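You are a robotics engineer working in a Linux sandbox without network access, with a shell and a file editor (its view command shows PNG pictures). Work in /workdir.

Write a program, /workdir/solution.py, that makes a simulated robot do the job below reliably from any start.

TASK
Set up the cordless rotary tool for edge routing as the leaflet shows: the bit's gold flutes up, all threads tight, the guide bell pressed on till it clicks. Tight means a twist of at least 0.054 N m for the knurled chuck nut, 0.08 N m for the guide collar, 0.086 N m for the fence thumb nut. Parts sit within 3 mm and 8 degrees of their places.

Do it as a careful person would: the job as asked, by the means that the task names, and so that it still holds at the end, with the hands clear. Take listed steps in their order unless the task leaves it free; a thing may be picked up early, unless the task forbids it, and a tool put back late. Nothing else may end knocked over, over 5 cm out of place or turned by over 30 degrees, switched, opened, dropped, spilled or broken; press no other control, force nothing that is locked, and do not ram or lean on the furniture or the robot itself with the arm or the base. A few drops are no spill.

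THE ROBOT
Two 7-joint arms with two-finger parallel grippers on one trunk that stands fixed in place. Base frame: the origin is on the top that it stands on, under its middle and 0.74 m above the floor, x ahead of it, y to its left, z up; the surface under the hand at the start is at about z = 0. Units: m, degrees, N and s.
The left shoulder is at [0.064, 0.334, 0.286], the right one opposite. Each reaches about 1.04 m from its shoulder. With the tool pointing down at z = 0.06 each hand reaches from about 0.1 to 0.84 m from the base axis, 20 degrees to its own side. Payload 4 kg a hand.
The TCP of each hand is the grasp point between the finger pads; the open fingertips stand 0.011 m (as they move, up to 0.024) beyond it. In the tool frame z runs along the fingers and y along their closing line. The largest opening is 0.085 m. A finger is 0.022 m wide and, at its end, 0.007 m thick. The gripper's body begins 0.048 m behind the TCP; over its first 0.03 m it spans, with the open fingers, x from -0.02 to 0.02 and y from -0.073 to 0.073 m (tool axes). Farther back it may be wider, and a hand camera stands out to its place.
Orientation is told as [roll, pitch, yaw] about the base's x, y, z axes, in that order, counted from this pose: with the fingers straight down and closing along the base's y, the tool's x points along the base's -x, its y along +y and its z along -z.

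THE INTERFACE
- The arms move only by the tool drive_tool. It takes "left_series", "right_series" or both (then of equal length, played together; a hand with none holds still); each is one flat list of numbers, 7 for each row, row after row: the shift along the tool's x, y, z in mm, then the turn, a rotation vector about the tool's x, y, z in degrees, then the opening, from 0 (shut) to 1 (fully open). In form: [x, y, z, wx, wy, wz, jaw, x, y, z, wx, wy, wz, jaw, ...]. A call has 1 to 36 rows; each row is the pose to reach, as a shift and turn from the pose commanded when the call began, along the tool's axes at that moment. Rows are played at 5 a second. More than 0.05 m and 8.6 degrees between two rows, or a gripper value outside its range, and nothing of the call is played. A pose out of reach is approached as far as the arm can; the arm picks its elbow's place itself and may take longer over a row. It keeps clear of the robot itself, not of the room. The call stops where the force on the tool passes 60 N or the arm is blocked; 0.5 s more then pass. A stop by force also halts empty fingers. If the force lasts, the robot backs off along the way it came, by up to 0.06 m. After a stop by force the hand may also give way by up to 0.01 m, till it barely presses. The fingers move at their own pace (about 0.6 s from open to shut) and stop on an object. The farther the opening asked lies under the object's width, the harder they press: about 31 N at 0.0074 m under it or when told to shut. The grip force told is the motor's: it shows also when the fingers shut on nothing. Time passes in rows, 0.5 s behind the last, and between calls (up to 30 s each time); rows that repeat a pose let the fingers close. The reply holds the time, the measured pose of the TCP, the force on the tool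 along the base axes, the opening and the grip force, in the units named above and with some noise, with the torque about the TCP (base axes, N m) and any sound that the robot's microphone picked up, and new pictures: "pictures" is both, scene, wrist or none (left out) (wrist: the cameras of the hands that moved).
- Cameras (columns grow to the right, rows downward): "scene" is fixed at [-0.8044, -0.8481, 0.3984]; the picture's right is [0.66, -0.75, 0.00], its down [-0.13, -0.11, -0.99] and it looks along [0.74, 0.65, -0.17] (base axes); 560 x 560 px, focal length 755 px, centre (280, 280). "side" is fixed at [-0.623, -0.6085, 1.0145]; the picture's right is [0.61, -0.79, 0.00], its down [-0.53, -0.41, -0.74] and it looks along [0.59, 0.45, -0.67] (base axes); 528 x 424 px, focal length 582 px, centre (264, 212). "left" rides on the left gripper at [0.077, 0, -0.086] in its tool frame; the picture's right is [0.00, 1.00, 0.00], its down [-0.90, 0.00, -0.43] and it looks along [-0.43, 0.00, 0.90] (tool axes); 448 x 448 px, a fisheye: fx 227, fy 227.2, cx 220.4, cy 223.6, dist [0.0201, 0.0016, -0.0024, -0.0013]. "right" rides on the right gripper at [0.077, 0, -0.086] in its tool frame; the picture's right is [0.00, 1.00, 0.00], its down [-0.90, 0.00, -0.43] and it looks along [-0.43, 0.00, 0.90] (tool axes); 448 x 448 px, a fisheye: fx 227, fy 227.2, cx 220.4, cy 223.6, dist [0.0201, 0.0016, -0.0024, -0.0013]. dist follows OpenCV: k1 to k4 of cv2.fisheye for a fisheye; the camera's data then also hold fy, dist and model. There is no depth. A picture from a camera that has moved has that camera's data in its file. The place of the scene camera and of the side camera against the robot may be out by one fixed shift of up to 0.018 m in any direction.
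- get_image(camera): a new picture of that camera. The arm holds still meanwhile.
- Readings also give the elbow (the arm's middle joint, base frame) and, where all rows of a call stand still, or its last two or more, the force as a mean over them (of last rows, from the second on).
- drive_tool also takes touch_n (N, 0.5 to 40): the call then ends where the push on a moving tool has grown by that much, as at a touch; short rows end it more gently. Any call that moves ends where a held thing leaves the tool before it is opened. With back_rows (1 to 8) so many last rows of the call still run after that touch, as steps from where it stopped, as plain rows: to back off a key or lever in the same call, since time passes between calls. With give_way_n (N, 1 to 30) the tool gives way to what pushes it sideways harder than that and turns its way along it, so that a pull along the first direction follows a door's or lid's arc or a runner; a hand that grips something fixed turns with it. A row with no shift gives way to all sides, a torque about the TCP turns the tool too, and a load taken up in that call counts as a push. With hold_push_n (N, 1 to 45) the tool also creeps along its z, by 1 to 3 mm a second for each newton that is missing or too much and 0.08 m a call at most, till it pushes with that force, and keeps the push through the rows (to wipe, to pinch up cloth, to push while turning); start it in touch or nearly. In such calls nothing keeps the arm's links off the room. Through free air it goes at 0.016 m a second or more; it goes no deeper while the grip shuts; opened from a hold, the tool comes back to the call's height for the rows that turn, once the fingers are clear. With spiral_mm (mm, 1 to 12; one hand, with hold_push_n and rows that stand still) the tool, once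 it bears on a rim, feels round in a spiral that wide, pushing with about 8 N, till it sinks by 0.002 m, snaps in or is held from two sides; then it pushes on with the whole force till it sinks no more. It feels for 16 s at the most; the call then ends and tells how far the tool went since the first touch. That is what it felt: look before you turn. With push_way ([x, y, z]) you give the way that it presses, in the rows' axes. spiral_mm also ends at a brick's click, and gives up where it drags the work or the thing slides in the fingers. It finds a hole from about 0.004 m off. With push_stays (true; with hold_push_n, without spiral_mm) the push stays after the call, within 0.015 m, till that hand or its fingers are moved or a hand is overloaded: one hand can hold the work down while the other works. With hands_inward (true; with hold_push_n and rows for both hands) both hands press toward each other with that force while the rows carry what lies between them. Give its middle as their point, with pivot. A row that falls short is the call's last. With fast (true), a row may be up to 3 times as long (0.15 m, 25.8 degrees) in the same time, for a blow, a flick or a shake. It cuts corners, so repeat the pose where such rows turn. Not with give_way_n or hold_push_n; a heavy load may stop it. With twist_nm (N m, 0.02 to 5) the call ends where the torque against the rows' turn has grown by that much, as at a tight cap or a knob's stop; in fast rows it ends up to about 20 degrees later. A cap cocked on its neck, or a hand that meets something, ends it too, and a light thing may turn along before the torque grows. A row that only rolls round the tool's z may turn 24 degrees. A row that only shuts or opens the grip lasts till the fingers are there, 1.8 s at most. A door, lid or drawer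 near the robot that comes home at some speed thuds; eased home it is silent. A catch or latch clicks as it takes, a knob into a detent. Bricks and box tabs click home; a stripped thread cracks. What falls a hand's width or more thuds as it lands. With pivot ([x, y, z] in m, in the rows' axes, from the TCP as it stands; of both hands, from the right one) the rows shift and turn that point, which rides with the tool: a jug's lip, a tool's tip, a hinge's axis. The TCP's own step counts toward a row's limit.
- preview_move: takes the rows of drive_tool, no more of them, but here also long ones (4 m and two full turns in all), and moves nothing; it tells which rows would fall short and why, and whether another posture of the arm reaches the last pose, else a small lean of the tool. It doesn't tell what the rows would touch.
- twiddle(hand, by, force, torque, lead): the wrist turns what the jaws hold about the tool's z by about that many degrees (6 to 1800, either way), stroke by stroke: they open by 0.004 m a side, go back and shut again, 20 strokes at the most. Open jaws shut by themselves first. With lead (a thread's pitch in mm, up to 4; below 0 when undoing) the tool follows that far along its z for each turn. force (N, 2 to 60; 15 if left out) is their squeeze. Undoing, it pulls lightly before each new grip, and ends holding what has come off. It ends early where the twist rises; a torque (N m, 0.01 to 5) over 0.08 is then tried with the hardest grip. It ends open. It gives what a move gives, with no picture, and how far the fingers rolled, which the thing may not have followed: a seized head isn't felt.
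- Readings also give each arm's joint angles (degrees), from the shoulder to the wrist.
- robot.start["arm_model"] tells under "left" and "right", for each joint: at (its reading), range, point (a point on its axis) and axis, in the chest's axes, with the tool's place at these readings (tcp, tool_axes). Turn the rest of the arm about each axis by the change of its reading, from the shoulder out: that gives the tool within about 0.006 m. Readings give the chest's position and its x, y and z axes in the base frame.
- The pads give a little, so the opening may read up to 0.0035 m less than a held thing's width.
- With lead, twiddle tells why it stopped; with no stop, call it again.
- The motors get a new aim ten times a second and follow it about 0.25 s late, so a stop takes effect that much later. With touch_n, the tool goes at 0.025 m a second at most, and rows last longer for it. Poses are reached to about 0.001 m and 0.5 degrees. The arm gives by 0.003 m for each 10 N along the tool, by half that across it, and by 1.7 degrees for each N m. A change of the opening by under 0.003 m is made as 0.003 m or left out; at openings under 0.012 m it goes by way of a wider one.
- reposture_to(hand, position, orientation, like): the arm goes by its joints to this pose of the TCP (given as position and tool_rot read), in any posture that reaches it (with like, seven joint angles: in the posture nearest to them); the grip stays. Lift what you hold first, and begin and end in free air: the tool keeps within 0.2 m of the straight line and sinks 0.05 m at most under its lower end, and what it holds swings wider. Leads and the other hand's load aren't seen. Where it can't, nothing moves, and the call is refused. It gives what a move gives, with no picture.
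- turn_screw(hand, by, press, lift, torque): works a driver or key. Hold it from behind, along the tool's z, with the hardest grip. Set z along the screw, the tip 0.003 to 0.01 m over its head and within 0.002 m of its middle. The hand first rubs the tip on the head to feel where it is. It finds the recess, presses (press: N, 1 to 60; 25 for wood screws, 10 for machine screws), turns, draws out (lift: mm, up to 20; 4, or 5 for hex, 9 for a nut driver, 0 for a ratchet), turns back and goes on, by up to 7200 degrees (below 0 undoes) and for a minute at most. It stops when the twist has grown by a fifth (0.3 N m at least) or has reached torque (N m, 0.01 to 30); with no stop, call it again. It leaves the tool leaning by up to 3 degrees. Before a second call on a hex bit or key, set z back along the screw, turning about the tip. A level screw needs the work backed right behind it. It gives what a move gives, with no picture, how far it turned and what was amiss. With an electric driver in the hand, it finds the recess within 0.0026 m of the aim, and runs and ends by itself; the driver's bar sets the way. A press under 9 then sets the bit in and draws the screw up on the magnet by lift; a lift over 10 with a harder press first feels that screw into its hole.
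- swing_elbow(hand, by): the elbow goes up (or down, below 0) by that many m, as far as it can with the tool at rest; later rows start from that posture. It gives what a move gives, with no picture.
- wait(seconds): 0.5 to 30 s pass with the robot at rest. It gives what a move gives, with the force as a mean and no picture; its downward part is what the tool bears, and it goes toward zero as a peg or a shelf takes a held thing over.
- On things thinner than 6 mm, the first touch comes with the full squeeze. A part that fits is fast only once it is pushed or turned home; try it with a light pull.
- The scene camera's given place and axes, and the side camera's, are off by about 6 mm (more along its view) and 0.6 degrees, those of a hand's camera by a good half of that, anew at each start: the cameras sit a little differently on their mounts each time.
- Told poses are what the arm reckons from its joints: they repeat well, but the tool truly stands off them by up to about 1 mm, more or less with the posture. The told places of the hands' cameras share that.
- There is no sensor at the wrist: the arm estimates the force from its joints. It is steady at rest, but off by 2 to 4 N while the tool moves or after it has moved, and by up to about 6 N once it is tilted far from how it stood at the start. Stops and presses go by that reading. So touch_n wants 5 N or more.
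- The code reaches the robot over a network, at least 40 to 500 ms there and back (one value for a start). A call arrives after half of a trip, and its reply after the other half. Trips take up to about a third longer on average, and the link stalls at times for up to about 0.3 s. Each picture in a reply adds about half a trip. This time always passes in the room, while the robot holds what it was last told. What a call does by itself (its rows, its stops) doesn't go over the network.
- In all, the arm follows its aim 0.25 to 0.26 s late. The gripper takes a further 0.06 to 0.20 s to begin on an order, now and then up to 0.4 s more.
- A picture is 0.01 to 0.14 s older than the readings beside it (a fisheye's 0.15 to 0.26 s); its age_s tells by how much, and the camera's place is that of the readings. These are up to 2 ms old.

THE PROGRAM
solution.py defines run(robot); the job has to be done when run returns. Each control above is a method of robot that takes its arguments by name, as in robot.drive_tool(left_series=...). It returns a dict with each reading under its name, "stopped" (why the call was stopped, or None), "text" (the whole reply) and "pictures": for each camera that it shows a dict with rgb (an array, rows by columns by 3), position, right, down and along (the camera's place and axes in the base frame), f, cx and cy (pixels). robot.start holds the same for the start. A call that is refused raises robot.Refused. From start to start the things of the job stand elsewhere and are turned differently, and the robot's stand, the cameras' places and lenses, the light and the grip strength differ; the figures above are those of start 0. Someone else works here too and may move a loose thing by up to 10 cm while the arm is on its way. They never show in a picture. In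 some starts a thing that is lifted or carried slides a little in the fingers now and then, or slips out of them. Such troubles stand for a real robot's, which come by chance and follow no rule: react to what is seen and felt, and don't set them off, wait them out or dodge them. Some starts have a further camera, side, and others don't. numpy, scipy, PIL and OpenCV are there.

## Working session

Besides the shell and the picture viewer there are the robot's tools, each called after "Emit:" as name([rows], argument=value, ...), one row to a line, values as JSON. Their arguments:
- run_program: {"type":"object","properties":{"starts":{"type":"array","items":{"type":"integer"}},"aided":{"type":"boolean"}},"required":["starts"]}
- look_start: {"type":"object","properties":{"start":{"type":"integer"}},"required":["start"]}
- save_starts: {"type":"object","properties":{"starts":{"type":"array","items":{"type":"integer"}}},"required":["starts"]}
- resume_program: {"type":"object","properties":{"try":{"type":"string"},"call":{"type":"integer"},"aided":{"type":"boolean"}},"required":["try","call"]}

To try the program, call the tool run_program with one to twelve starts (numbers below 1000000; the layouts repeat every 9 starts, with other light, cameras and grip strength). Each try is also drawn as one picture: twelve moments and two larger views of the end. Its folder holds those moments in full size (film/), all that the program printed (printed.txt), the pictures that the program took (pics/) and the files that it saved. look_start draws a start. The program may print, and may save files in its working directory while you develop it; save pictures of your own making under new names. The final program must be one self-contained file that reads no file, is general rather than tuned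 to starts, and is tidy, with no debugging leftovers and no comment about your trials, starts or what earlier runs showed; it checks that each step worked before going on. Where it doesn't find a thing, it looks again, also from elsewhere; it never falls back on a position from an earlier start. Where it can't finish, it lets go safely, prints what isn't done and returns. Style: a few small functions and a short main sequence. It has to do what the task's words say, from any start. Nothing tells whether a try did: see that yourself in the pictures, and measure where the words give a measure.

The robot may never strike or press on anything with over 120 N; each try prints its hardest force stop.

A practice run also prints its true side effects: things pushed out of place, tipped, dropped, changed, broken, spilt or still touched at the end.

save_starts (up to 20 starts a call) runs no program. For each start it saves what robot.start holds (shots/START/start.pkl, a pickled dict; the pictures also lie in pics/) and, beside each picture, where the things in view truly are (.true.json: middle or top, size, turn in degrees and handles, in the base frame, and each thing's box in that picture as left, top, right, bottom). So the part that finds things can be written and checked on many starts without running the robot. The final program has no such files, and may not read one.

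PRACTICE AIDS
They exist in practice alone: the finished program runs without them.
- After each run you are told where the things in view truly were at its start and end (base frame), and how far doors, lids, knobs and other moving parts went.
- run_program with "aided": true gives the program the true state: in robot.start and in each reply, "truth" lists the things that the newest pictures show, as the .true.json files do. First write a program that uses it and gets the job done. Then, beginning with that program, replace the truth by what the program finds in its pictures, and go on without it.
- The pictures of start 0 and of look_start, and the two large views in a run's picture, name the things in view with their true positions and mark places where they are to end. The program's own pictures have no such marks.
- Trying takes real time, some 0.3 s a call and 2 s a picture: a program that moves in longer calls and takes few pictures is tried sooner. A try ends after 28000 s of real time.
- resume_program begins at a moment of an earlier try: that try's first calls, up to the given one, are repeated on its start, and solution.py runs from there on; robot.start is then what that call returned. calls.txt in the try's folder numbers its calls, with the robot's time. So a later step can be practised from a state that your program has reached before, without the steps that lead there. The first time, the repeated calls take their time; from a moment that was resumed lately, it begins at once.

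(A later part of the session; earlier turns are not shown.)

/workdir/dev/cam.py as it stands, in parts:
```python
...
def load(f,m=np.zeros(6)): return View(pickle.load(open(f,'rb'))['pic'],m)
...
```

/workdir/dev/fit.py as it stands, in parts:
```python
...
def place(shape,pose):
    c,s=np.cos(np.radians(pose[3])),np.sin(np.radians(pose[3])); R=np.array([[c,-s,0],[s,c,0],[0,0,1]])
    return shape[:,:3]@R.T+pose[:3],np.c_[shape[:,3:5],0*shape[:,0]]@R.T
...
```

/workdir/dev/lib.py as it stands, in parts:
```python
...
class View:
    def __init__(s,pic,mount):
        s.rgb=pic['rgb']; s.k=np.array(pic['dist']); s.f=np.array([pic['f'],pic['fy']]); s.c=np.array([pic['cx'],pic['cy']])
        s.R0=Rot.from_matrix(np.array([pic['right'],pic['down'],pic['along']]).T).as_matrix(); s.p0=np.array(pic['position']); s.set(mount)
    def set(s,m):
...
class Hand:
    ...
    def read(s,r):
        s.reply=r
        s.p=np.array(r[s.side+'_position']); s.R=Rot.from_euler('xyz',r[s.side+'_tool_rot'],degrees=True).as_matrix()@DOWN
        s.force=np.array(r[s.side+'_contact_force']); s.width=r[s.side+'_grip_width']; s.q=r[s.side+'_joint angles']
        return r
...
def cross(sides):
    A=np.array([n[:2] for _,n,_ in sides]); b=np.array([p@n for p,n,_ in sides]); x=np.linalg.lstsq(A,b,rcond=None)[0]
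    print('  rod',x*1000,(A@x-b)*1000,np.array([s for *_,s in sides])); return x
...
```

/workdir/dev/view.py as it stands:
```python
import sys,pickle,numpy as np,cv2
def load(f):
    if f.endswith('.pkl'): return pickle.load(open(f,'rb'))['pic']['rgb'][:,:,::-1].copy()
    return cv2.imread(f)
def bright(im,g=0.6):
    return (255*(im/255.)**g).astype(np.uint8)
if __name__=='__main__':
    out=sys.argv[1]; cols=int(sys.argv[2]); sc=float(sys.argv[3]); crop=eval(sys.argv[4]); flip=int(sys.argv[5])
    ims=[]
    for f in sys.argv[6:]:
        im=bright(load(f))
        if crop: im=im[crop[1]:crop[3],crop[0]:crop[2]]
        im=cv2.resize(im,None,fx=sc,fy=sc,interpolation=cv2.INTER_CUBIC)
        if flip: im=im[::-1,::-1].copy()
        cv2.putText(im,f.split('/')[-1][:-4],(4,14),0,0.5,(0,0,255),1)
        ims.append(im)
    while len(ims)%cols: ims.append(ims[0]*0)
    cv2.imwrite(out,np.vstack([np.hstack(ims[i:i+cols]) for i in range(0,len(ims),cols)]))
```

View /workdir/dev/a.png

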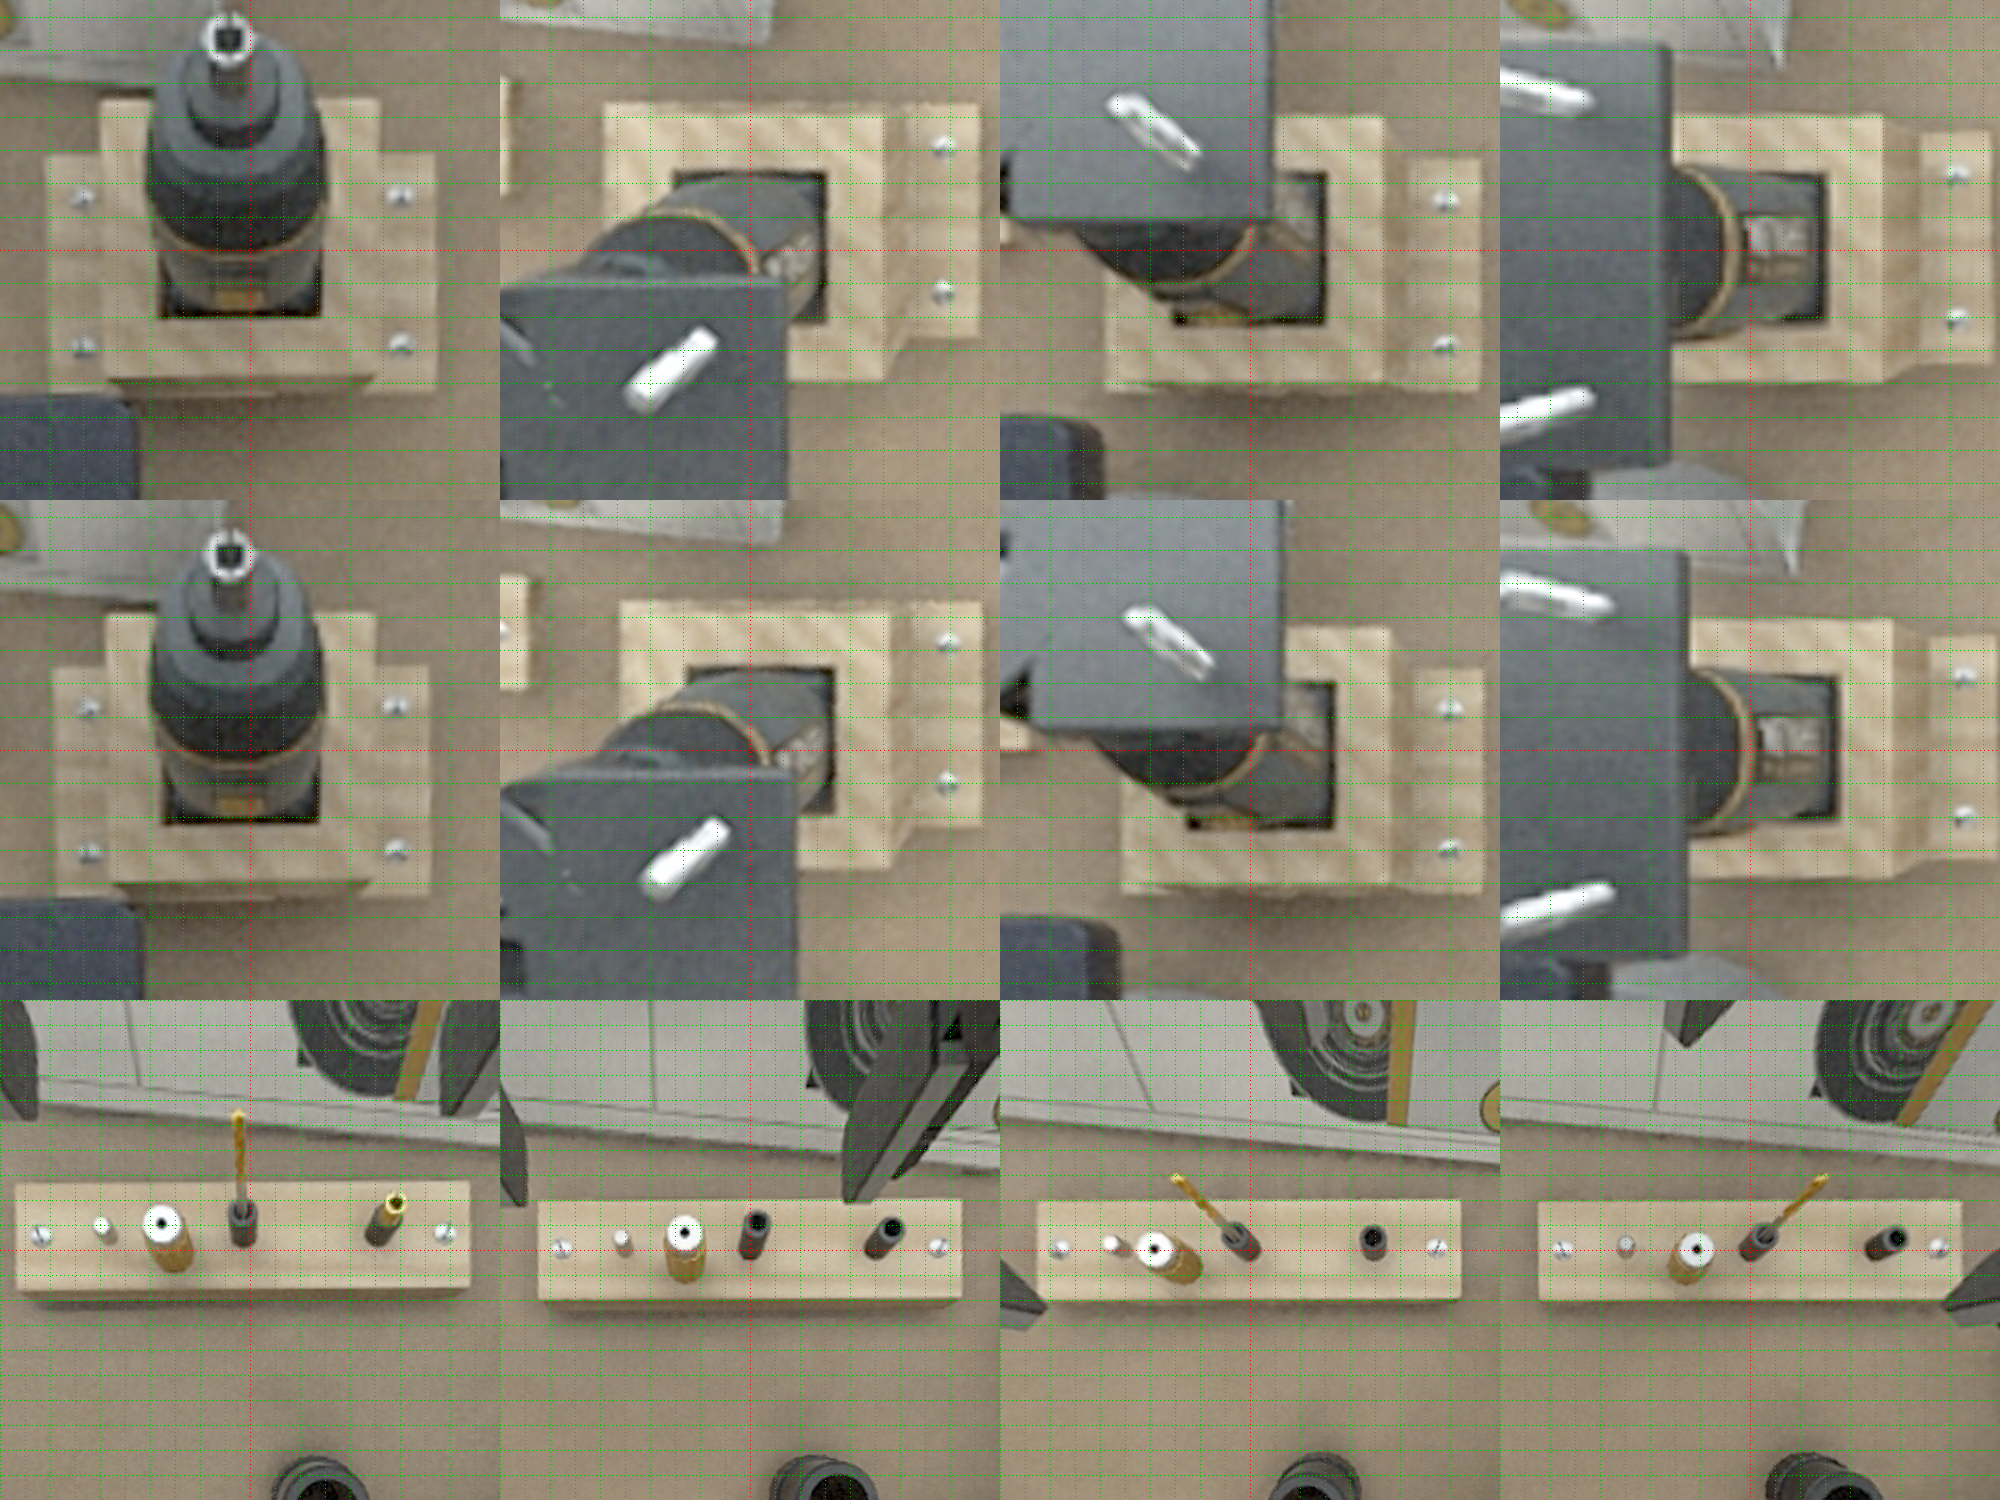

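```bash
mkdir -p /workdir/src; cd /workdir
cat > src/1_vision.py <<'E'
"""Sets up the cordless rotary tool for edge routing, in the leaflet's order.

The right hand fits the collet, bit, chuck nut and collar, the left hand the bell, fence and thumb nuts.
Things are found with the hand cameras, by matching their outlines at their known heights.
A pose is [x, y, z, heading] in m and degrees; a hand's heading is the side on which its camera stands out.
"""
from dataclasses import dataclass, replace

import cv2
import numpy as np
from scipy.optimize import least_squares
from scipy.spatial.transform import Rotation

MM = 0.001


class Unfinished(Exception):
    """A step could not be done."""


# ---------------------------------------------------------------- poses and outlines

def spin(heading):
    return Rotation.from_euler("z", heading, degrees=True).as_matrix()


def shifted(pose, x=0.0, y=0.0, z=0.0, turn=0.0):
    """The pose moved along its own axes."""
    return np.r_[pose[:3] + spin(pose[3]) @ [x, y, z], pose[3] + turn]


def placed(pose, z=None, heading=None):
    """The pose with another height or heading."""
    return np.r_[pose[:2], pose[2] if z is None else z, pose[3] if heading is None else heading]


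def apart(a, b):
    """Distance of two poses in plan."""
    return np.linalg.norm(np.subtract(a[:2], b[:2]))


def wrapped(angle, middle=0.0):
    return (angle - middle + 180) % 360 - 180 + middle


def circle(radius, brighter=0, centre=(0, 0), arc=(0, 360), count=24):
    """Edge points [x, y, normal x, normal y, brighter]: 1 is brighter outside, -1 inside, 0 either. Sizes in mm."""
    angles = np.radians(np.linspace(*arc, count, endpoint=False))
    normals = np.c_[np.cos(angles), np.sin(angles)]
    return np.c_[(centre + radius * normals) * MM, normals, np.full(count, brighter)]


def sides(corners, brighter=0, count=14):
    """Edge points along a chain of corners that runs anticlockwise."""
    steps = np.linspace(0.08, 0.92, count)[:, None]
    edges = []
    for a, b in zip(np.array(corners[:-1]), np.array(corners[1:])):
        way = (b - a) / np.linalg.norm(b - a)
        edges.append(np.c_[(a + steps * (b - a)) * MM, np.tile([way[1], -way[0], brighter], (count, 1))])
    return np.vstack(edges)


def box(back, front, half_width, brighter=0):
    return sides([(back, -half_width), (front, -half_width), (front, half_width),
                  (back, half_width), (back, -half_width)], brighter)


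def laid(outline, pose):
    """An outline's points and normals in the base frame."""
    axes = spin(pose[3])[:, :2].T
    return outline[:, :2] @ axes + pose[:3], outline[:, 2:4] @ axes


# ---------------------------------------------------------------- pictures

class View:
    """A fisheye picture, and where it was taken. The mount is the camera's own shift and turn off its told place."""

    def __init__(self, picture, mount):
        self.rgb = picture["rgb"].astype(np.float32)
        self.focal = np.array([picture["f"], picture["fy"]])
        self.centre = np.array([picture["cx"], picture["cy"]])
        self.bend = [*picture["dist"][::-1], 1]
        self.told_position = np.array(picture["position"])
        self.told_axes = Rotation.from_matrix(np.c_[picture["right"], picture["down"], picture["along"]]).as_matrix()
        self.remount(mount)

    def remount(self, mount):
        self.position = self.told_position + self.told_axes @ mount[:3]
        self.axes = self.told_axes @ Rotation.from_rotvec(mount[3:]).as_matrix()
        return self

    def project(self, points):
        local = (points - self.position) @ self.axes
        aside = np.hypot(local[..., 0], local[..., 1]) + 1e-12
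        angle = np.arctan2(aside, local[..., 2])
        scale = angle * np.polyval(self.bend, angle ** 2) / aside
        return local[..., :2] * scale[..., None] * self.focal + self.centre

    def at(self, pixels):
        return cv2.remap(self.rgb, pixels.astype(np.float32), None, cv2.INTER_CUBIC, borderMode=cv2.BORDER_REPLICATE)

    def plan(self, centre, cells, cell):
        """The level plane through centre as seen from above (rows along x), and which of it lies in the picture."""
        steps = np.arange(-cells, cells + 1) * cell
        pixels = self.project(np.dstack(np.meshgrid(steps, steps, 0, indexing="ij")) + centre[:3])
        return self.at(pixels).clip(0), np.linalg.norm(pixels - self.centre, axis=2) < 0.95 * self.focal[0]

    def pixel_size(self, point):
        return np.linalg.norm(point[:3] - self.position) / self.focal[0]


def edge_fields(image, seen):
    """Edge directions of a plan, levelled in strength: two signed layers and two that ignore the sign."""
    gx, gy = np.gradient(cv2.GaussianBlur(np.sqrt(image), (0, 0), 1.0), axis=(0, 1))
    xx, yy, xy = (gx * gx).mean(2), (gy * gy).mean(2), (gx * gy).mean(2)
    power = xx + yy + 0.12 ** 2
    fields = np.dstack([gx.mean(2) / np.sqrt(power), gy.mean(2) / np.sqrt(power), (xx - yy) / power, 2 * xy / power])
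    return fields * seen[..., None]


def outline_scores(view, outline, centre, cells, cell, headings):
    """How well an outline fits at each cell round centre, and at which heading it fits best there."""
    margin = int(np.linalg.norm(outline[:, :2], axis=1).max() / cell) + 2
    fields = edge_fields(*view.plan(centre, cells + margin, cell))
    sign = outline[:, 4:]
    scores = []
    for heading in headings:
        points, normals = laid(outline, np.r_[0, 0, 0, heading])
        nx, ny = normals[:, 0], normals[:, 1]
        weights = np.c_[sign * normals[:, :2], (sign == 0) * np.c_[nx * nx - ny * ny, 2 * nx * ny]]
        kernel = np.zeros((2 * margin + 1, 2 * margin + 1, 4), np.float32)
        np.add.at(kernel, tuple(np.rint(points[:, :2] / cell).astype(int).T + margin), weights / len(outline))
        scores.append(cv2.matchTemplate(fields, kernel, cv2.TM_CCORR))
    return np.max(scores, axis=0), np.asarray(headings)[np.argmax(scores, axis=0)]


def flute_scores(view, tip, cells, cell):
    """How much a thin gold rod seems to stand at each cell round tip, with its upper end at that height."""
    layers = []
    for depth in np.linspace(1, 23, 12) * MM:
        image, seen = view.plan(tip[:3] - [0, 0, depth], cells, cell)
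        gold = np.log((image[..., 0] + image[..., 1] + 16) / (2 * image[..., 2] + 16)) * seen
        layers.append(cv2.GaussianBlur(gold, (0, 0), 1.0 * MM / cell) - cv2.GaussianBlur(gold, (0, 0), 3 * MM / cell))
    return np.mean(layers, axis=0)


def trace(view, outline, pose, reach):
    """Where the picture's edges lie beside the outline: pixels, their normals and how sure each is."""
    points, normals = laid(outline, pose)
    pixels = view.project(points)
    along = view.project(points + np.cross([0, 0, 1e-4], normals)) - pixels
    along /= np.linalg.norm(along, axis=1)[:, None]
    across = np.c_[-along[:, 1], along[:, 0]]
    steps = np.arange(-reach - 0.5, reach + 0.55, 0.1)
    rays = pixels[:, None] + steps[:, None] * across[:, None]
    profiles = np.mean([view.at(rays + aside * along[:, None]) for aside in (-0.7, 0, 0.7)], axis=0)
    change = profiles[:, 10:] - profiles[:, :-10]
    sign = outline[:, 4:]
    strength = np.where(sign != 0, change.mean(2) * sign, np.sqrt((change ** 2).mean(2)))
    best = strength.argmax(1)
    sure = np.clip(strength.max(1) / 12 - 0.3, 0, 1) * (best > 0) * (best < strength.shape[1] - 1)
    return pixels + steps[5 + best, None] * across, across, sure


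def misfit(view, outline, pose, edges):
    pixels, across, sure = edges
    return ((view.project(laid(outline, pose)[0]) - pixels) * across).sum(1) * sure
E
cat > dev/t3.py <<'E'
import sys,pickle,time,glob,json; sys.path.insert(0,'dev')
exec(open('src/1_vision.py').read())
np.set_printoptions(precision=2,suppress=True,linewidth=200)
O=dict(stand=(np.vstack([box(-42.5,42.5,42.5),box(-23,23,23,1)]),.046,np.arange(-135,-45,4)),
 rack=(box(-85,85,20,-1),.012,np.arange(-120,-60,2)),
 shaft=(np.vstack([circle(2.7,1),circle(4.1,-1)]),.167,[0]),
 collet=(np.vstack([circle(1.8,1),circle(3.6)]),.033,[0]),
 nut=(np.vstack([circle(1.7,1),circle(5.9)]),.034,[0]),
 collar=(np.vstack([circle(10,1),circle(13.6)]),.033,[0]),
 thumb=(np.vstack([circle(2,1),circle(7.6)]),.014,[0]),
 bell=(np.vstack([circle(29,0,arc=(55,310),count=32),circle(19,count=32),sides([(21,-29),(56,-29),(56,29),(21,29)])]),.053,np.arange(0,360,4)),
 fence=(np.vstack([circle(2.45,1,(0,20),count=12),circle(2.45,1,(0,-20),count=12),box(-32,11,29,-1)]),.010,np.arange(0,360,4)))
def L(f): return View(pickle.load(open(f+'.pkl','rb'))['pic'],np.zeros(6))
def peaks(S,H,c,cells,cell,n=3):
    S=S.copy(); o=[]
    for _ in range(n):
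        i,j=np.unravel_index(S.argmax(),S.shape); o.append('(%4.0f %4.0f %4.0f) %.2f'%((c[0]+(i-cells)*cell)*1e3,(c[1]+(j-cells)*cell)*1e3,H[i,j],S[i,j])); cv2.circle(S,(int(j),int(i)),int(.015/cell),-1,-1)
    return '  '.join(o)
if __name__=='__main__':
  for f in ['runs/007_start7/surveyA','runs/007_start4/surveyA','runs/007_start7/tool1','runs/003_start17/tool0','runs/003_start17/rack0','runs/007_start4/bit1','runs/007_start7/nut1','runs/012_start17/stud40']:
    v=L(f); print(f,v.position)
    for n,(o,z,hs) in O.items():
        c=np.array([.12,0,z]); r=np.linalg.norm(o[:,:2],axis=1).max(); cell=max(0.6*(v.position[2]-z)/227,r/40); cells=int(.36/cell); t=time.time()
        if cell<0.0003: continue
        S,H=outline_scores(v,o,c,cells,cell,hs); print('  %-7s'%n,peaks(S,H,c,cells,cell),'%.1fs'%(time.time()-t))
    c=np.array([.15,.13,.07]); cell=0.0007; cells=int(.15/cell); t=time.time(); S=flute_scores(v,c,cells,cell);print('  bit    ',peaks(S,S*0,c,cells,cell),'%.1fs'%(time.time()-t))
E
python3 dev/t3.py
```

```text
runs/007_start7/surveyA [0.09 0.1  0.38]
  stand   ( 131  -47  -91) 0.62  ( 249    1  -99) 0.44  ( 124   -8  -87) 0.42 1.2s
  rack    ( 159  128  -90) 0.97  ( 107   48  -82) 0.64  ( 157  -63  -80) 0.64 0.5s
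  shaft   ( 129  -42    0) 0.78  ( 193  149    0) 0.55  ( 191 -127    0) 0.50 0.6s
  collet  ( 155  127    0) 0.90  ( 267  172    0) 0.89  ( 155 -130    0) 0.85 0.2s
  nut     ( 167  165    0) 0.95  ( 155  127    0) 0.88  ( 258   -9    0) 0.84 0.2s
  collar  (  97  149    0) 0.85  ( 304  139    0) 0.63  ( 388  237    0) 0.63 0.2s
  thumb   ( 172  168    0) 0.91  ( 268  -16    0) 0.82  ( 159 -142    0) 0.81 0.2s
  bell    ( 175 -180  268) 0.65  ( 248    3  280) 0.55  ( 141  -73   96) 0.49 4.0s
  fence   ( 286 -299  248) 0.91  ( 147   74  180) 0.62  ( 123   -9    4) 0.61 5.2s
  bit     ( 228   -8    0) 0.16  ( 149   82    0) 0.15  ( 247  -13    0) 0.14 0.2s
runs/007_start4/surveyA [0.08 0.1  0.39]
  stand   ( 131   -1  -87) 0.58  ( 256   43  -95) 0.47  ( 128  -21  -95) 0.45 1.1s
  rack    ( 159  180  -88) 0.97  ( 337  288  -70) 0.62  ( 159  141  -88) 0.60 0.4s
  shaft   ( 129   -1    0) 0.88  ( 220  182    0) 0.66  ( 175  -87    0) 0.55 0.5s
  collet  ( 157  -63    0) 0.94  ( 231 -201    0) 0.94  ( 268 -204    0) 0.92 0.2s
  nut     ( 145  234    0) 0.91  ( 268   33    0) 0.87  ( 156  177    0) 0.81 0.2s
  collar  (  36  121    0) 0.84  ( 462  147    0) 0.62  ( 293  -32    0) 0.62 0.2s
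  thumb   ( 278   30    0) 0.91  ( 161  -72    0) 0.86  (  20  -89    0) 0.77 0.2s
  bell    ( 161 -142  248) 0.73  ( 143  -31   92) 0.47  ( 256   40  292) 0.47 4.0s
  fence   ( 260 -223  264) 0.96  ( 262 -204   84) 0.70  ( 169  122    0) 0.60 5.1s
  bit     ( 235   29    0) 0.22  ( 279   19    0) 0.20  ( 154  126    0) 0.20 0.2s
runs/007_start7/tool1 [0.09 0.01 0.27]
  stand   ( 128  -54  -91) 0.53  ( 242   -6  -95) 0.43  ( 128  -76  -83) 0.42 1.2s
  rack    ( 157  121  -92) 0.68  ( 157   26  -92) 0.63  ( 404  -24 -110) 0.59 0.5s
  collet  ( 256  -15    0) 0.85  (  65 -167    0) 0.85  ( 249 -269    0) 0.84 0.4s
  nut     ( 164  155    0) 0.97  ( 256  -15    0) 0.90  ( 172 -124    0) 0.73 0.4s
  collar  (  95  139    0) 0.89  ( 239  -62    0) 0.50  ( 311   15    0) 0.49 0.5s
  thumb   ( 171  165    0) 0.93  ( 269  -16    0) 0.91  ( 181 -137    0) 0.75 0.4s
  bell    ( 172 -185  268) 0.68  ( 238   -9  268) 0.54  ( 144  -81  104) 0.49 4.3s
  fence   ( 282 -304  248) 0.93  ( 288 -287   68) 0.63  ( 431   23  236) 0.55 5.5s
  bit     ( 219  -20    0) 0.25  ( 146   64    0) 0.21  ( 235  -20    0) 0.18 0.2s
runs/003_start17/tool0 [ 0.05 -0.05  0.34]
  stand   ( 126  -49  -87) 0.53  ( 126  -64  -87) 0.44  ( 126  -33  -91) 0.41 1.1s
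  rack    ( 157  136  -90) 0.96  ( 159   71  -88) 0.69  ( 343   30  -90) 0.61 0.4s
  shaft   ( 130  -48    0) 0.95  ( 187   62    0) 0.62  ( 164 -140    0) 0.61 0.8s
  collet  ( 254 -210    0) 0.95  (  93 -180    0) 0.93  ( -21 -118    0) 0.89 0.2s
  nut     ( 151  162    0) 0.97  (  93 -179    0) 0.91  ( -21 -118    0) 0.85 0.2s
  collar  (  55  108    0) 0.93  ( 433  -11    0) 0.62  ( 374   37    0) 0.61 0.3s
  thumb   (  95 -188    0) 0.97  ( -26 -122    0) 0.95  ( 157  176    0) 0.92 0.2s
  bell    ( 184 -211  268) 0.75  ( 160  -49  184) 0.45  ( 303   34   92) 0.44 4.2s
  fence   ( 148  195  180) 0.70  ( 289 -217  288) 0.69  ( 168  195    0) 0.64 5.6s
  bit     ( 157  133    0) 0.22  ( 244   78    0) 0.18  ( 217   68    0) 0.17 0.2s
runs/003_start17/rack0 [0.08 0.13 0.18]
  stand   ( 119    4  -87) 0.58  (  99    3  -87) 0.49  ( 120   21  -91) 0.42 1.2s
  rack    ( 159  132  -90) 0.87  ( 159  108  -90) 0.59  ( 159   78  -92) 0.58 0.5s
  collet  ( 160   80    0) 0.83  ( 351   58    0) 0.65  ( 209  111    0) 0.63 1.3s
  nut     ( 153  159    0) 0.98  ( 238   79    0) 0.62  ( 292  354    0) 0.56 1.3s
  collar  (  55  105    0) 0.61  ( 369  178    0) 0.42  ( 351  108    0) 0.40 1.2s
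  thumb   ( 163  163    0) 0.97  ( 262   72    0) 0.69  ( 217   22    0) 0.53 0.9s
  bell    ( 140   81   84) 0.57  ( 231   89  348) 0.49  ( 209   92  348) 0.49 4.3s
  fence   ( 151  195  180) 0.67  ( 171  193    0) 0.58  ( 388  101  176) 0.56 5.3s
  bit     ( 161  132    0) 0.56  ( 184   83    0) 0.30  ( 199   79    0) 0.27 0.2s
runs/007_start4/bit1 [0.08 0.18 0.18]
  stand   ( 120   58  -87) 0.45  ( 130   -6  -91) 0.43  (  98   57  -79) 0.42 1.2s
  rack    ( 157  180  -88) 0.96  ( 157  139  -88) 0.66  ( 159  162  -92) 0.65 0.5s
  collet  ( 158  129    0) 0.89  ( 143  234    0) 0.71  ( 341  247    0) 0.65 1.2s
  nut     ( 144  233    0) 0.98  ( 145  113    0) 0.56  ( 305  233    0) 0.55 1.2s
  collar  (  38  122    0) 0.84  ( 240  221    0) 0.36  ( 140  227    0) 0.36 1.3s
  thumb   ( 153  240    0) 0.93  ( 155  103    0) 0.56  ( 152  -59    0) 0.55 1.0s
  bell    ( 138  203    0) 0.41  ( 102   61   12) 0.40  ( 172  147  184) 0.38 4.3s
  fence   ( 148  235  180) 0.55  ( 169  122    0) 0.53  ( 148  121  180) 0.52 5.4s
  bit     ( 157  178    0) 0.45  ( 139  140    0) 0.18  ( 208   60    0) 0.16 0.2s
runs/007_start7/nut1 [0.09 0.17 0.17]
  stand   ( 134   25  -87) 0.42  ( 151   24  -79) 0.37  ( 120   24  -87) 0.36 1.2s
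  rack    ( 155  126  -92) 0.84  ( 155  141  -90) 0.63  ( 252  184 -104) 0.59 0.5s
  collet  ( 162  168    0) 0.79  ( 281  176    0) 0.73  ( 295  166    0) 0.70 1.2s
  nut     ( 163  168    0) 0.98  ( 145   76    0) 0.59  ( 294  166    0) 0.54 1.3s
  collar  (  96  153    0) 0.85  ( 201  178    0) 0.43  ( 227   22    0) 0.36 1.2s
  thumb   ( 174  168    0) 0.93  ( 153   63    0) 0.56  ( 163   77    0) 0.51 1.0s
  bell    ( 146  182  268) 0.41  ( 389  337   32) 0.39  ( 367  330   24) 0.38 4.1s
  fence   ( 166   95    0) 0.55  ( 145   80  180) 0.53  ( 221  202  272) 0.51 5.2s
  bit     ( 154  134    0) 0.33  ( 143  101    0) 0.15  ( 139  166    0) 0.12 0.2s
runs/012_start17/stud40 [ 0.07 -0.14  0.34]
  stand   ( 127  -44  -91) 0.58  ( 182   75  -91) 0.44  ( 379  -19  -71) 0.44 1.1s
  rack    ( 480  -26  -86) 0.58  ( 475  130  -76) 0.57  ( -73  -69  -88) 0.57 0.4s
  shaft   ( 133  -33    0) 0.60  ( 193 -179    0) 0.51  ( 121  -97    0) 0.49 0.7s
  collet  ( 291 -206    0) 0.96  ( 254 -215    0) 0.96  (  92 -183    0) 0.94 0.2s
  nut     (  92 -183    0) 0.93  ( -22 -122    0) 0.91  (-107   29    0) 0.74 0.2s
  collar  ( 359   82    0) 0.58  ( 413   52    0) 0.57  ( 328  120    0) 0.53 0.2s
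  thumb   ( -28 -120    0) 0.97  (  93 -185    0) 0.96  ( 456   74    0) 0.66 0.2s
  bell    ( 181   72   36) 0.45  ( 102   53  272) 0.43  ( 438  318   52) 0.43 3.9s
  fence   ( 288 -216  284) 0.95  ( 282 -195  104) 0.70  (-163   82  156) 0.49 4.9s
  bit     ( 186   51    0) 0.26  ( 193   66    0) 0.24  ( 198   80    0) 0.14 0.2s
```

```bash
cd /workdir; ls runs/012_start17/film; python3 - <<'E'
import cv2,glob,numpy as np
f=sorted(glob.glob('runs/012_start17/film/*.png'))
ims=[cv2.imread(f[i]) for i in (-2,-1)]; print(ims[0].shape)
a=np.hstack(ims); a=cv2.resize(a,None,fx=1900/a.shape[1],fy=1900/a.shape[1],interpolation=cv2.INTER_CUBIC); cv2.imwrite('dev/a.png',a)
E
D=runs/009_start17;python3 dev/view.py dev/b.png 5 2.6 "(145,190,295,360)" 0 $D/collet_pre.pkl $D/collet_shut.pkl $D/bit_pre.pkl $D/bit_shut.pkl $D/bit_up.pkl $D/bit_over.pkl $D/bit_near.pkl $D/nut_shut.pkl $D/nut_over.pkl runs/010_start17/collar_over.pkl
```

```text
00_460s.png
01_486s.png
02_486s.png
03_512s.png
04_539s.png
05_539s.png
06_567s.png
07_567s.png
08_598s.png
09_630s.png
10_630s.png
11_632s.png
(400, 640, 3)
```

View /workdir/dev/a.png

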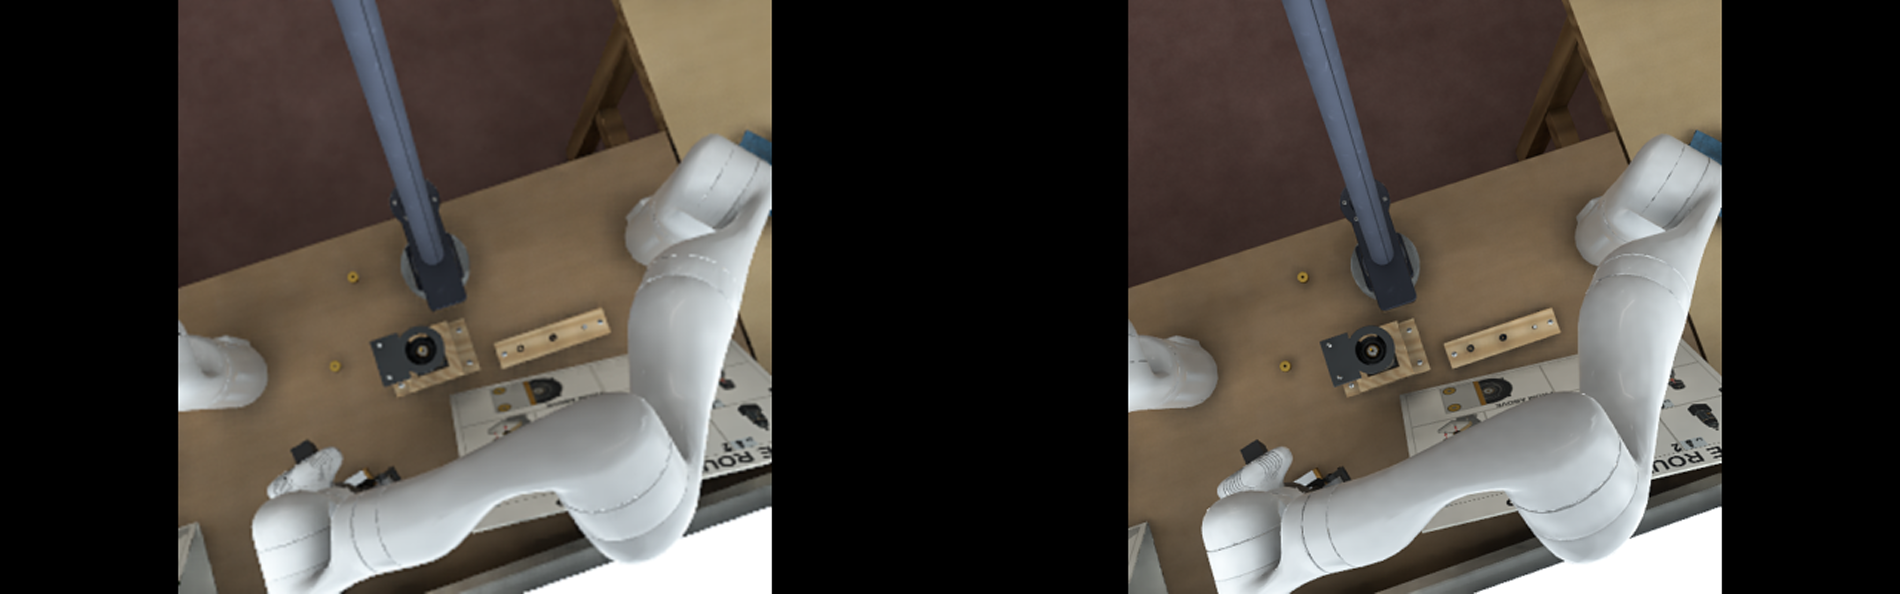

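View /workdir/dev/b.png

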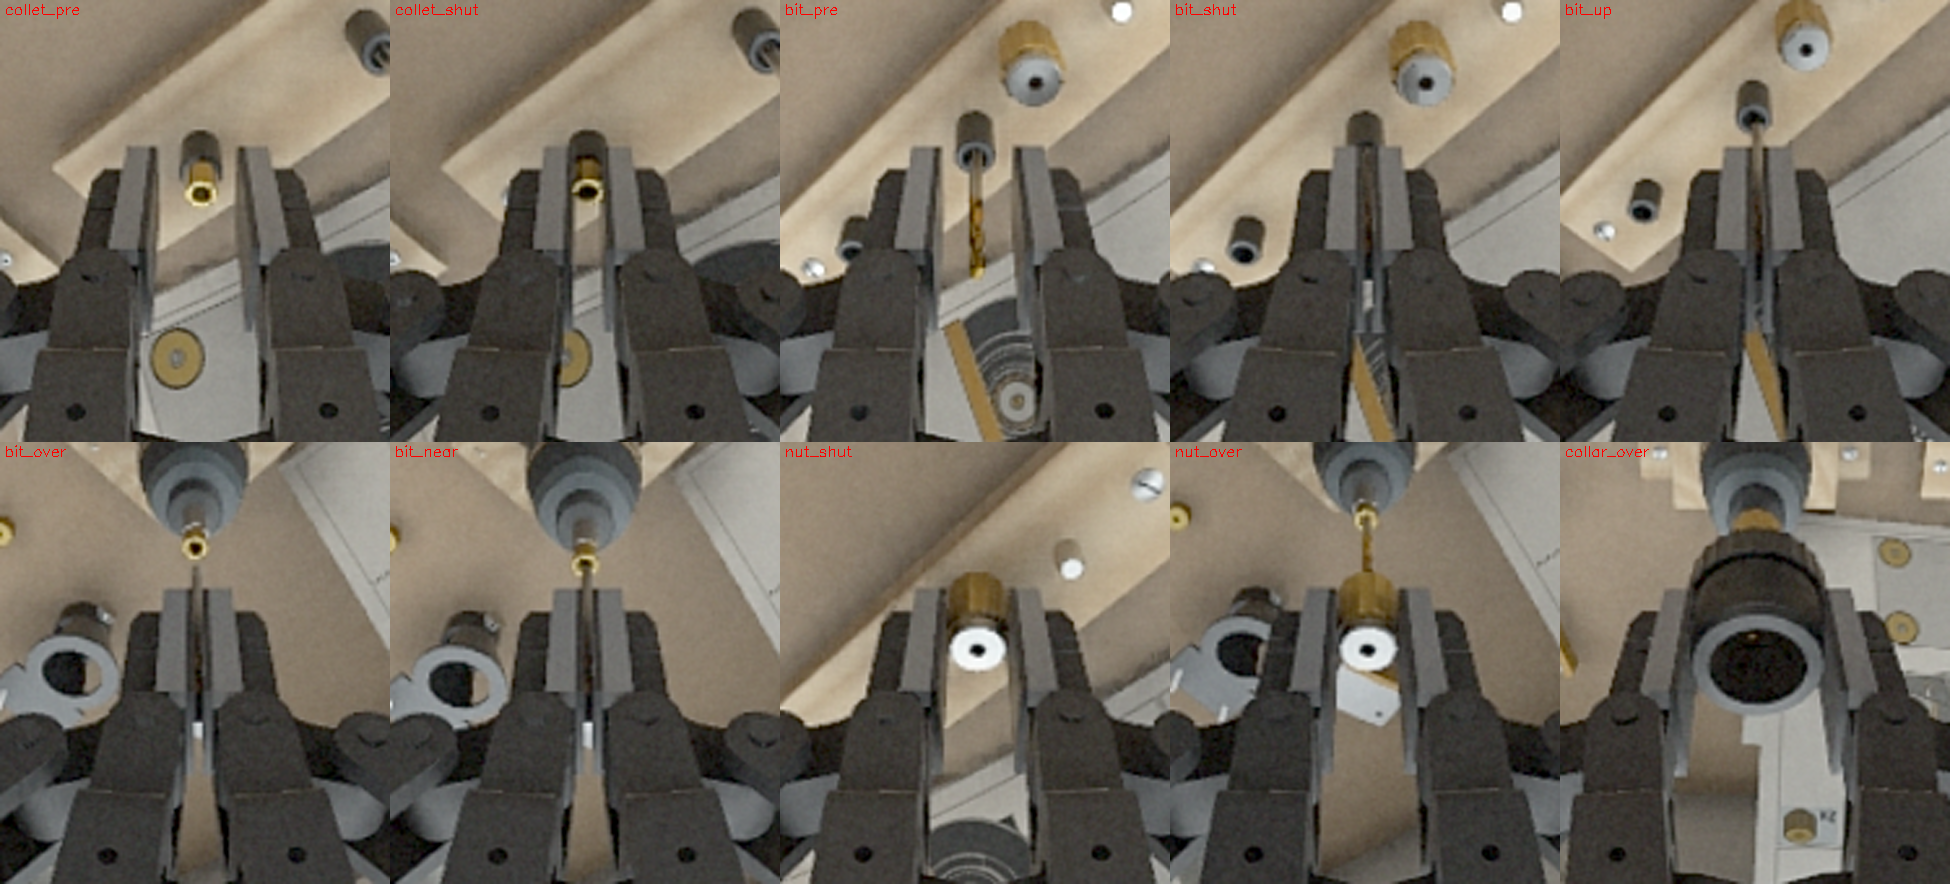

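```bash
cd /workdir; python3 - <<'E'
import pickle
for k in range(18):
    s=pickle.load(open(f'shots/{k}/start.pkl','rb')); print(k,s['left_position'],s['left_tool_rot'],s['left_joint angles'],s['right_position'],s['right_tool_rot'],s['right_joint angles'],s['chest position'])
E
grep -h "would fall short" runs/*/printed.txt | cut -c1-600 | sort | uniq | head -8
```

```text
0 [0.3754, -0.0216, 0.2722] [0.0, 0.0, 0.0] [46.0, 24.1, -3.0, 82.3, 1.3, 73.6, 130.9] [0.3423, -0.3067, 0.3695] [0.0, 0.0, 0.0] [94.2, -21.9, 63.6, 100.4, 19.6, 89.8, 147.6] [-0.0001, -0.0002, 0.2858]
1 [0.3764, -0.0063, 0.3263] [0.1, 0.0, 0.1] [32.7, 22.6, -21.5, 76.2, 8.2, 82.8, 126.2] [0.3544, -0.2938, 0.3449] [0.3, 0.0, -0.1] [111.3, -32.7, 66.2, 102.9, 29.4, 91.2, 131.7] [0.0, -0.0001, 0.2859]
2 [0.374, -0.0359, 0.3536] [0.0, 0.0, 0.0] [53.3, 23.5, 6.7, 68.2, -2.7, 88.6, 133.0] [0.3428, -0.421, 0.384] [0.0, 0.1, 0.0] [-19.8, -2.2, -1.6, 94.5, -0.1, 87.7, -161.8] [-0.0, -0.0001, 0.2858]
3 [0.3757, -0.0193, 0.2954] [0.0, 0.0, 0.0] [51.7, 22.8, 6.0, 79.8, -2.4, 77.5, 134.4] [0.3608, -0.5127, 0.3387] [0.0, 0.0, 0.1] [-4.3, 5.7, 30.6, 95.3, -2.9, 79.8, -144.7] [0.0001, 0.0001, 0.2858]
4 [0.3677, 0.0797, 0.4021] [0.0, 0.0, 0.0] [38.7, 11.3, -0.3, 76.2, 0.1, 92.4, 141.0] [0.3823, -0.2544, 0.3492] [0.0, 0.0, 0.1] [-37.6, 7.0, -56.4, 94.6, 5.9, 81.6, 160.6] [0.0001, 0.0, 0.2857]
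5 [0.3762, -0.0044, 0.3592] [0.0, 0.0, 0.0] [45.6, 20.3, -1.2, 71.8, 0.4, 87.9, 133.2] [0.3286, -0.3219, 0.2963] [0.0, -0.1, 0.0] [-106.8, -36.9, -62.4, 111.2, -32.2, 88.2, -129.0] [-0.0001, 0.0, 0.2857]
6 [0.3756, -0.0213, 0.3791] [0.1, 0.0, 0.1] [50.2, 22.1, 3.8, 65.6, -1.4, 92.5, 133.2] [0.2861, -0.3602, 0.3217] [0.0, 0.0, 0.1] [-96.7, -28.1, -52.8, 112.0, -22.1, 86.2, -130.9] [0.0001, 0.0001, 0.286]
7 [0.3761, -0.0067, 0.3554] [0.0, 0.0, 0.0] [33.9, 22.0, -20.2, 71.6, 7.4, 87.7, 127.0] [0.2953, -0.3521, 0.3299] [0.1, 0.1, 0.0] [-96.6, -27.9, -54.4, 109.8, -22.4, 87.7, -133.4] [-0.0001, 0.0, 0.2857]
8 [0.374, 0.0416, 0.3119] [0.0, 0.0, 0.1] [37.1, 16.8, -7.2, 85.8, 2.1, 77.5, 135.5] [0.3516, -0.2966, 0.4023] [-0.1, -0.1, 0.1] [106.0, -26.5, 64.3, 93.3, 24.2, 98.1, 139.4] [-0.0001, 0.0, 0.2857]
9 [0.3756, -0.0095, 0.3227] [0.0, 0.0, 0.1] [32.8, 22.9, -21.9, 76.5, 8.4, 82.2, 125.7] [0.3594, -0.4078, 0.347] [0.0, 0.0, 0.0] [93.9, -34.3, 68.0, 100.8, 31.5, 93.0, 151.9] [-0.0, -0.0001, 0.2861]
10 [0.3754, 0.0296, 0.3826] [0.1, 0.0, 0.0] [42.7, 16.8, -1.2, 72.5, 0.4, 90.7, 136.2] [0.3257, -0.3258, 0.3632] [0.0, -0.1, 0.0] [-98.4, -28.0, -59.9, 100.9, -24.1, 93.7, -139.9] [0.0001, 0.0, 0.2857]
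11 [0.3764, -0.0031, 0.3852] [0.0, 0.0, 0.1] [49.2, 20.1, 4.6, 67.3, -1.6, 92.6, 134.9] [0.357, -0.4869, 0.3952] [0.0, -0.1, 0.0] [-6.3, 2.4, 23.2, 88.1, -1.0, 89.6, -150.5] [-0.0, -0.0001, 0.2858]
12 [0.3732, -0.0447, 0.3026] [0.1, 0.1, 0.0] [52.2, 25.2, 3.6, 74.8, -1.6, 80.2, 131.3] [0.2774, -0.3668, 0.3025] [0.0, 0.0, 0.1] [-96.4, -27.6, -52.4, 116.0, -21.7, 82.4, -129.5] [-0.0001, 0.0, 0.2859]
13 [0.3627, 0.0991, 0.3981] [0.0, 0.0, 0.0] [34.8, 9.2, -2.8, 79.7, 0.5, 91.1, 142.4] [0.3733, -0.2684, 0.3762] [0.0, -0.1, 0.1] [118.8, -29.7, 71.1, 94.6, 28.1, 95.1, 132.5] [-0.0001, -0.0001, 0.2861]
14 [0.3753, -0.025, 0.3695] [-0.1, 0.0, 0.0] [49.7, 22.3, 2.4, 66.9, -1.0, 90.7, 132.6] [0.3049, -0.344, 0.3289] [0.0, 0.1, 0.0] [-99.7, -30.0, -56.7, 108.9, -24.7, 88.9, -132.5] [0.0002, 0.0, 0.2858]
15 [0.3747, -0.0305, 0.3357] [0.0, 0.0, 0.0] [47.6, 23.2, -1.8, 71.7, 0.7, 85.0, 130.7] [0.2922, -0.3554, 0.3128] [0.0, 0.0, 0.0] [-95.9, -27.1, -55.2, 112.9, -22.1, 83.9, -133.6] [-0.0, -0.0, 0.2857]
16 [0.375, -0.0325, 0.4827] [-0.1, -0.1, 0.1] [49.7, 27.6, 2.2, 37.2, -1.1, 115.1, 131.7] [0.3619, -0.4051, 0.3349] [0.0, 0.0, 0.1] [-136.6, -46.5, -59.7, 99.7, -40.3, 104.2, -104.7] [0.0001, 0.0001, 0.2859]
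17 [0.3746, 0.0331, 0.3179] [0.0, 0.0, -0.1] [30.9, 18.3, -17.2, 83.4, 5.4, 79.2, 131.7] [0.3228, -0.327, 0.4022] [0.0, 0.0, 0.0] [90.2, -25.6, 55.9, 96.8, 21.2, 97.7, 145.9] [0.0001, 0.0001, 0.2857]
0 ['stopped', 'text', 'left hand would fall short', 'truth', 'pictures'] left hand would fall short: row 4 (row 4: the arm would meet the robot's body; short by 0.033 m and 0.0 degrees; no clear posture reaches the last pose from here; it does with the tool turned by [-30.0, 0.0, 0.0] degrees about the base axes)
135 ['stopped', 'text', 'left hand would fall short', 'truth', 'pictures'] left hand would fall short: row 4 (row 4: the arm would meet the robot's body; short by 0.053 m and 0.0 degrees; no clear posture reaches the last pose from here; it does with the tool turned by [-21.0, -21.0, 0.0] degrees about the base axes)
180 ['stopped', 'text', 'left hand would fall short', 'truth', 'pictures'] left hand would fall short: row 4 (row 4: the arm would meet the robot's body; short by 0.033 m and 0.0 degrees; no clear posture reaches the last pose from here; it does with the tool turned by [-21.0, -21.0, 0.0] degrees about the base axes)
45 ['stopped', 'text', 'left hand would fall short', 'truth', 'pictures'] left hand would fall short: row 4 (row 4: the arm would meet the robot's body; short by 0.03 m and 0.0 degrees; no clear posture reaches the last pose from here; it does with the tool turned by [-21.0, -21.0, 0.0] degrees about the base axes)
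90 ['stopped', 'text', 'left hand would fall short', 'truth', 'pictures'] left hand would fall short: row 3, 4 (row 3: the arm would meet the other arm; short by 0.167 m and 0.0 degrees; no clear posture reaches the last pose from here; it does with the tool turned by [0.0, -30.0, 0.0] degrees about the base axes)
```

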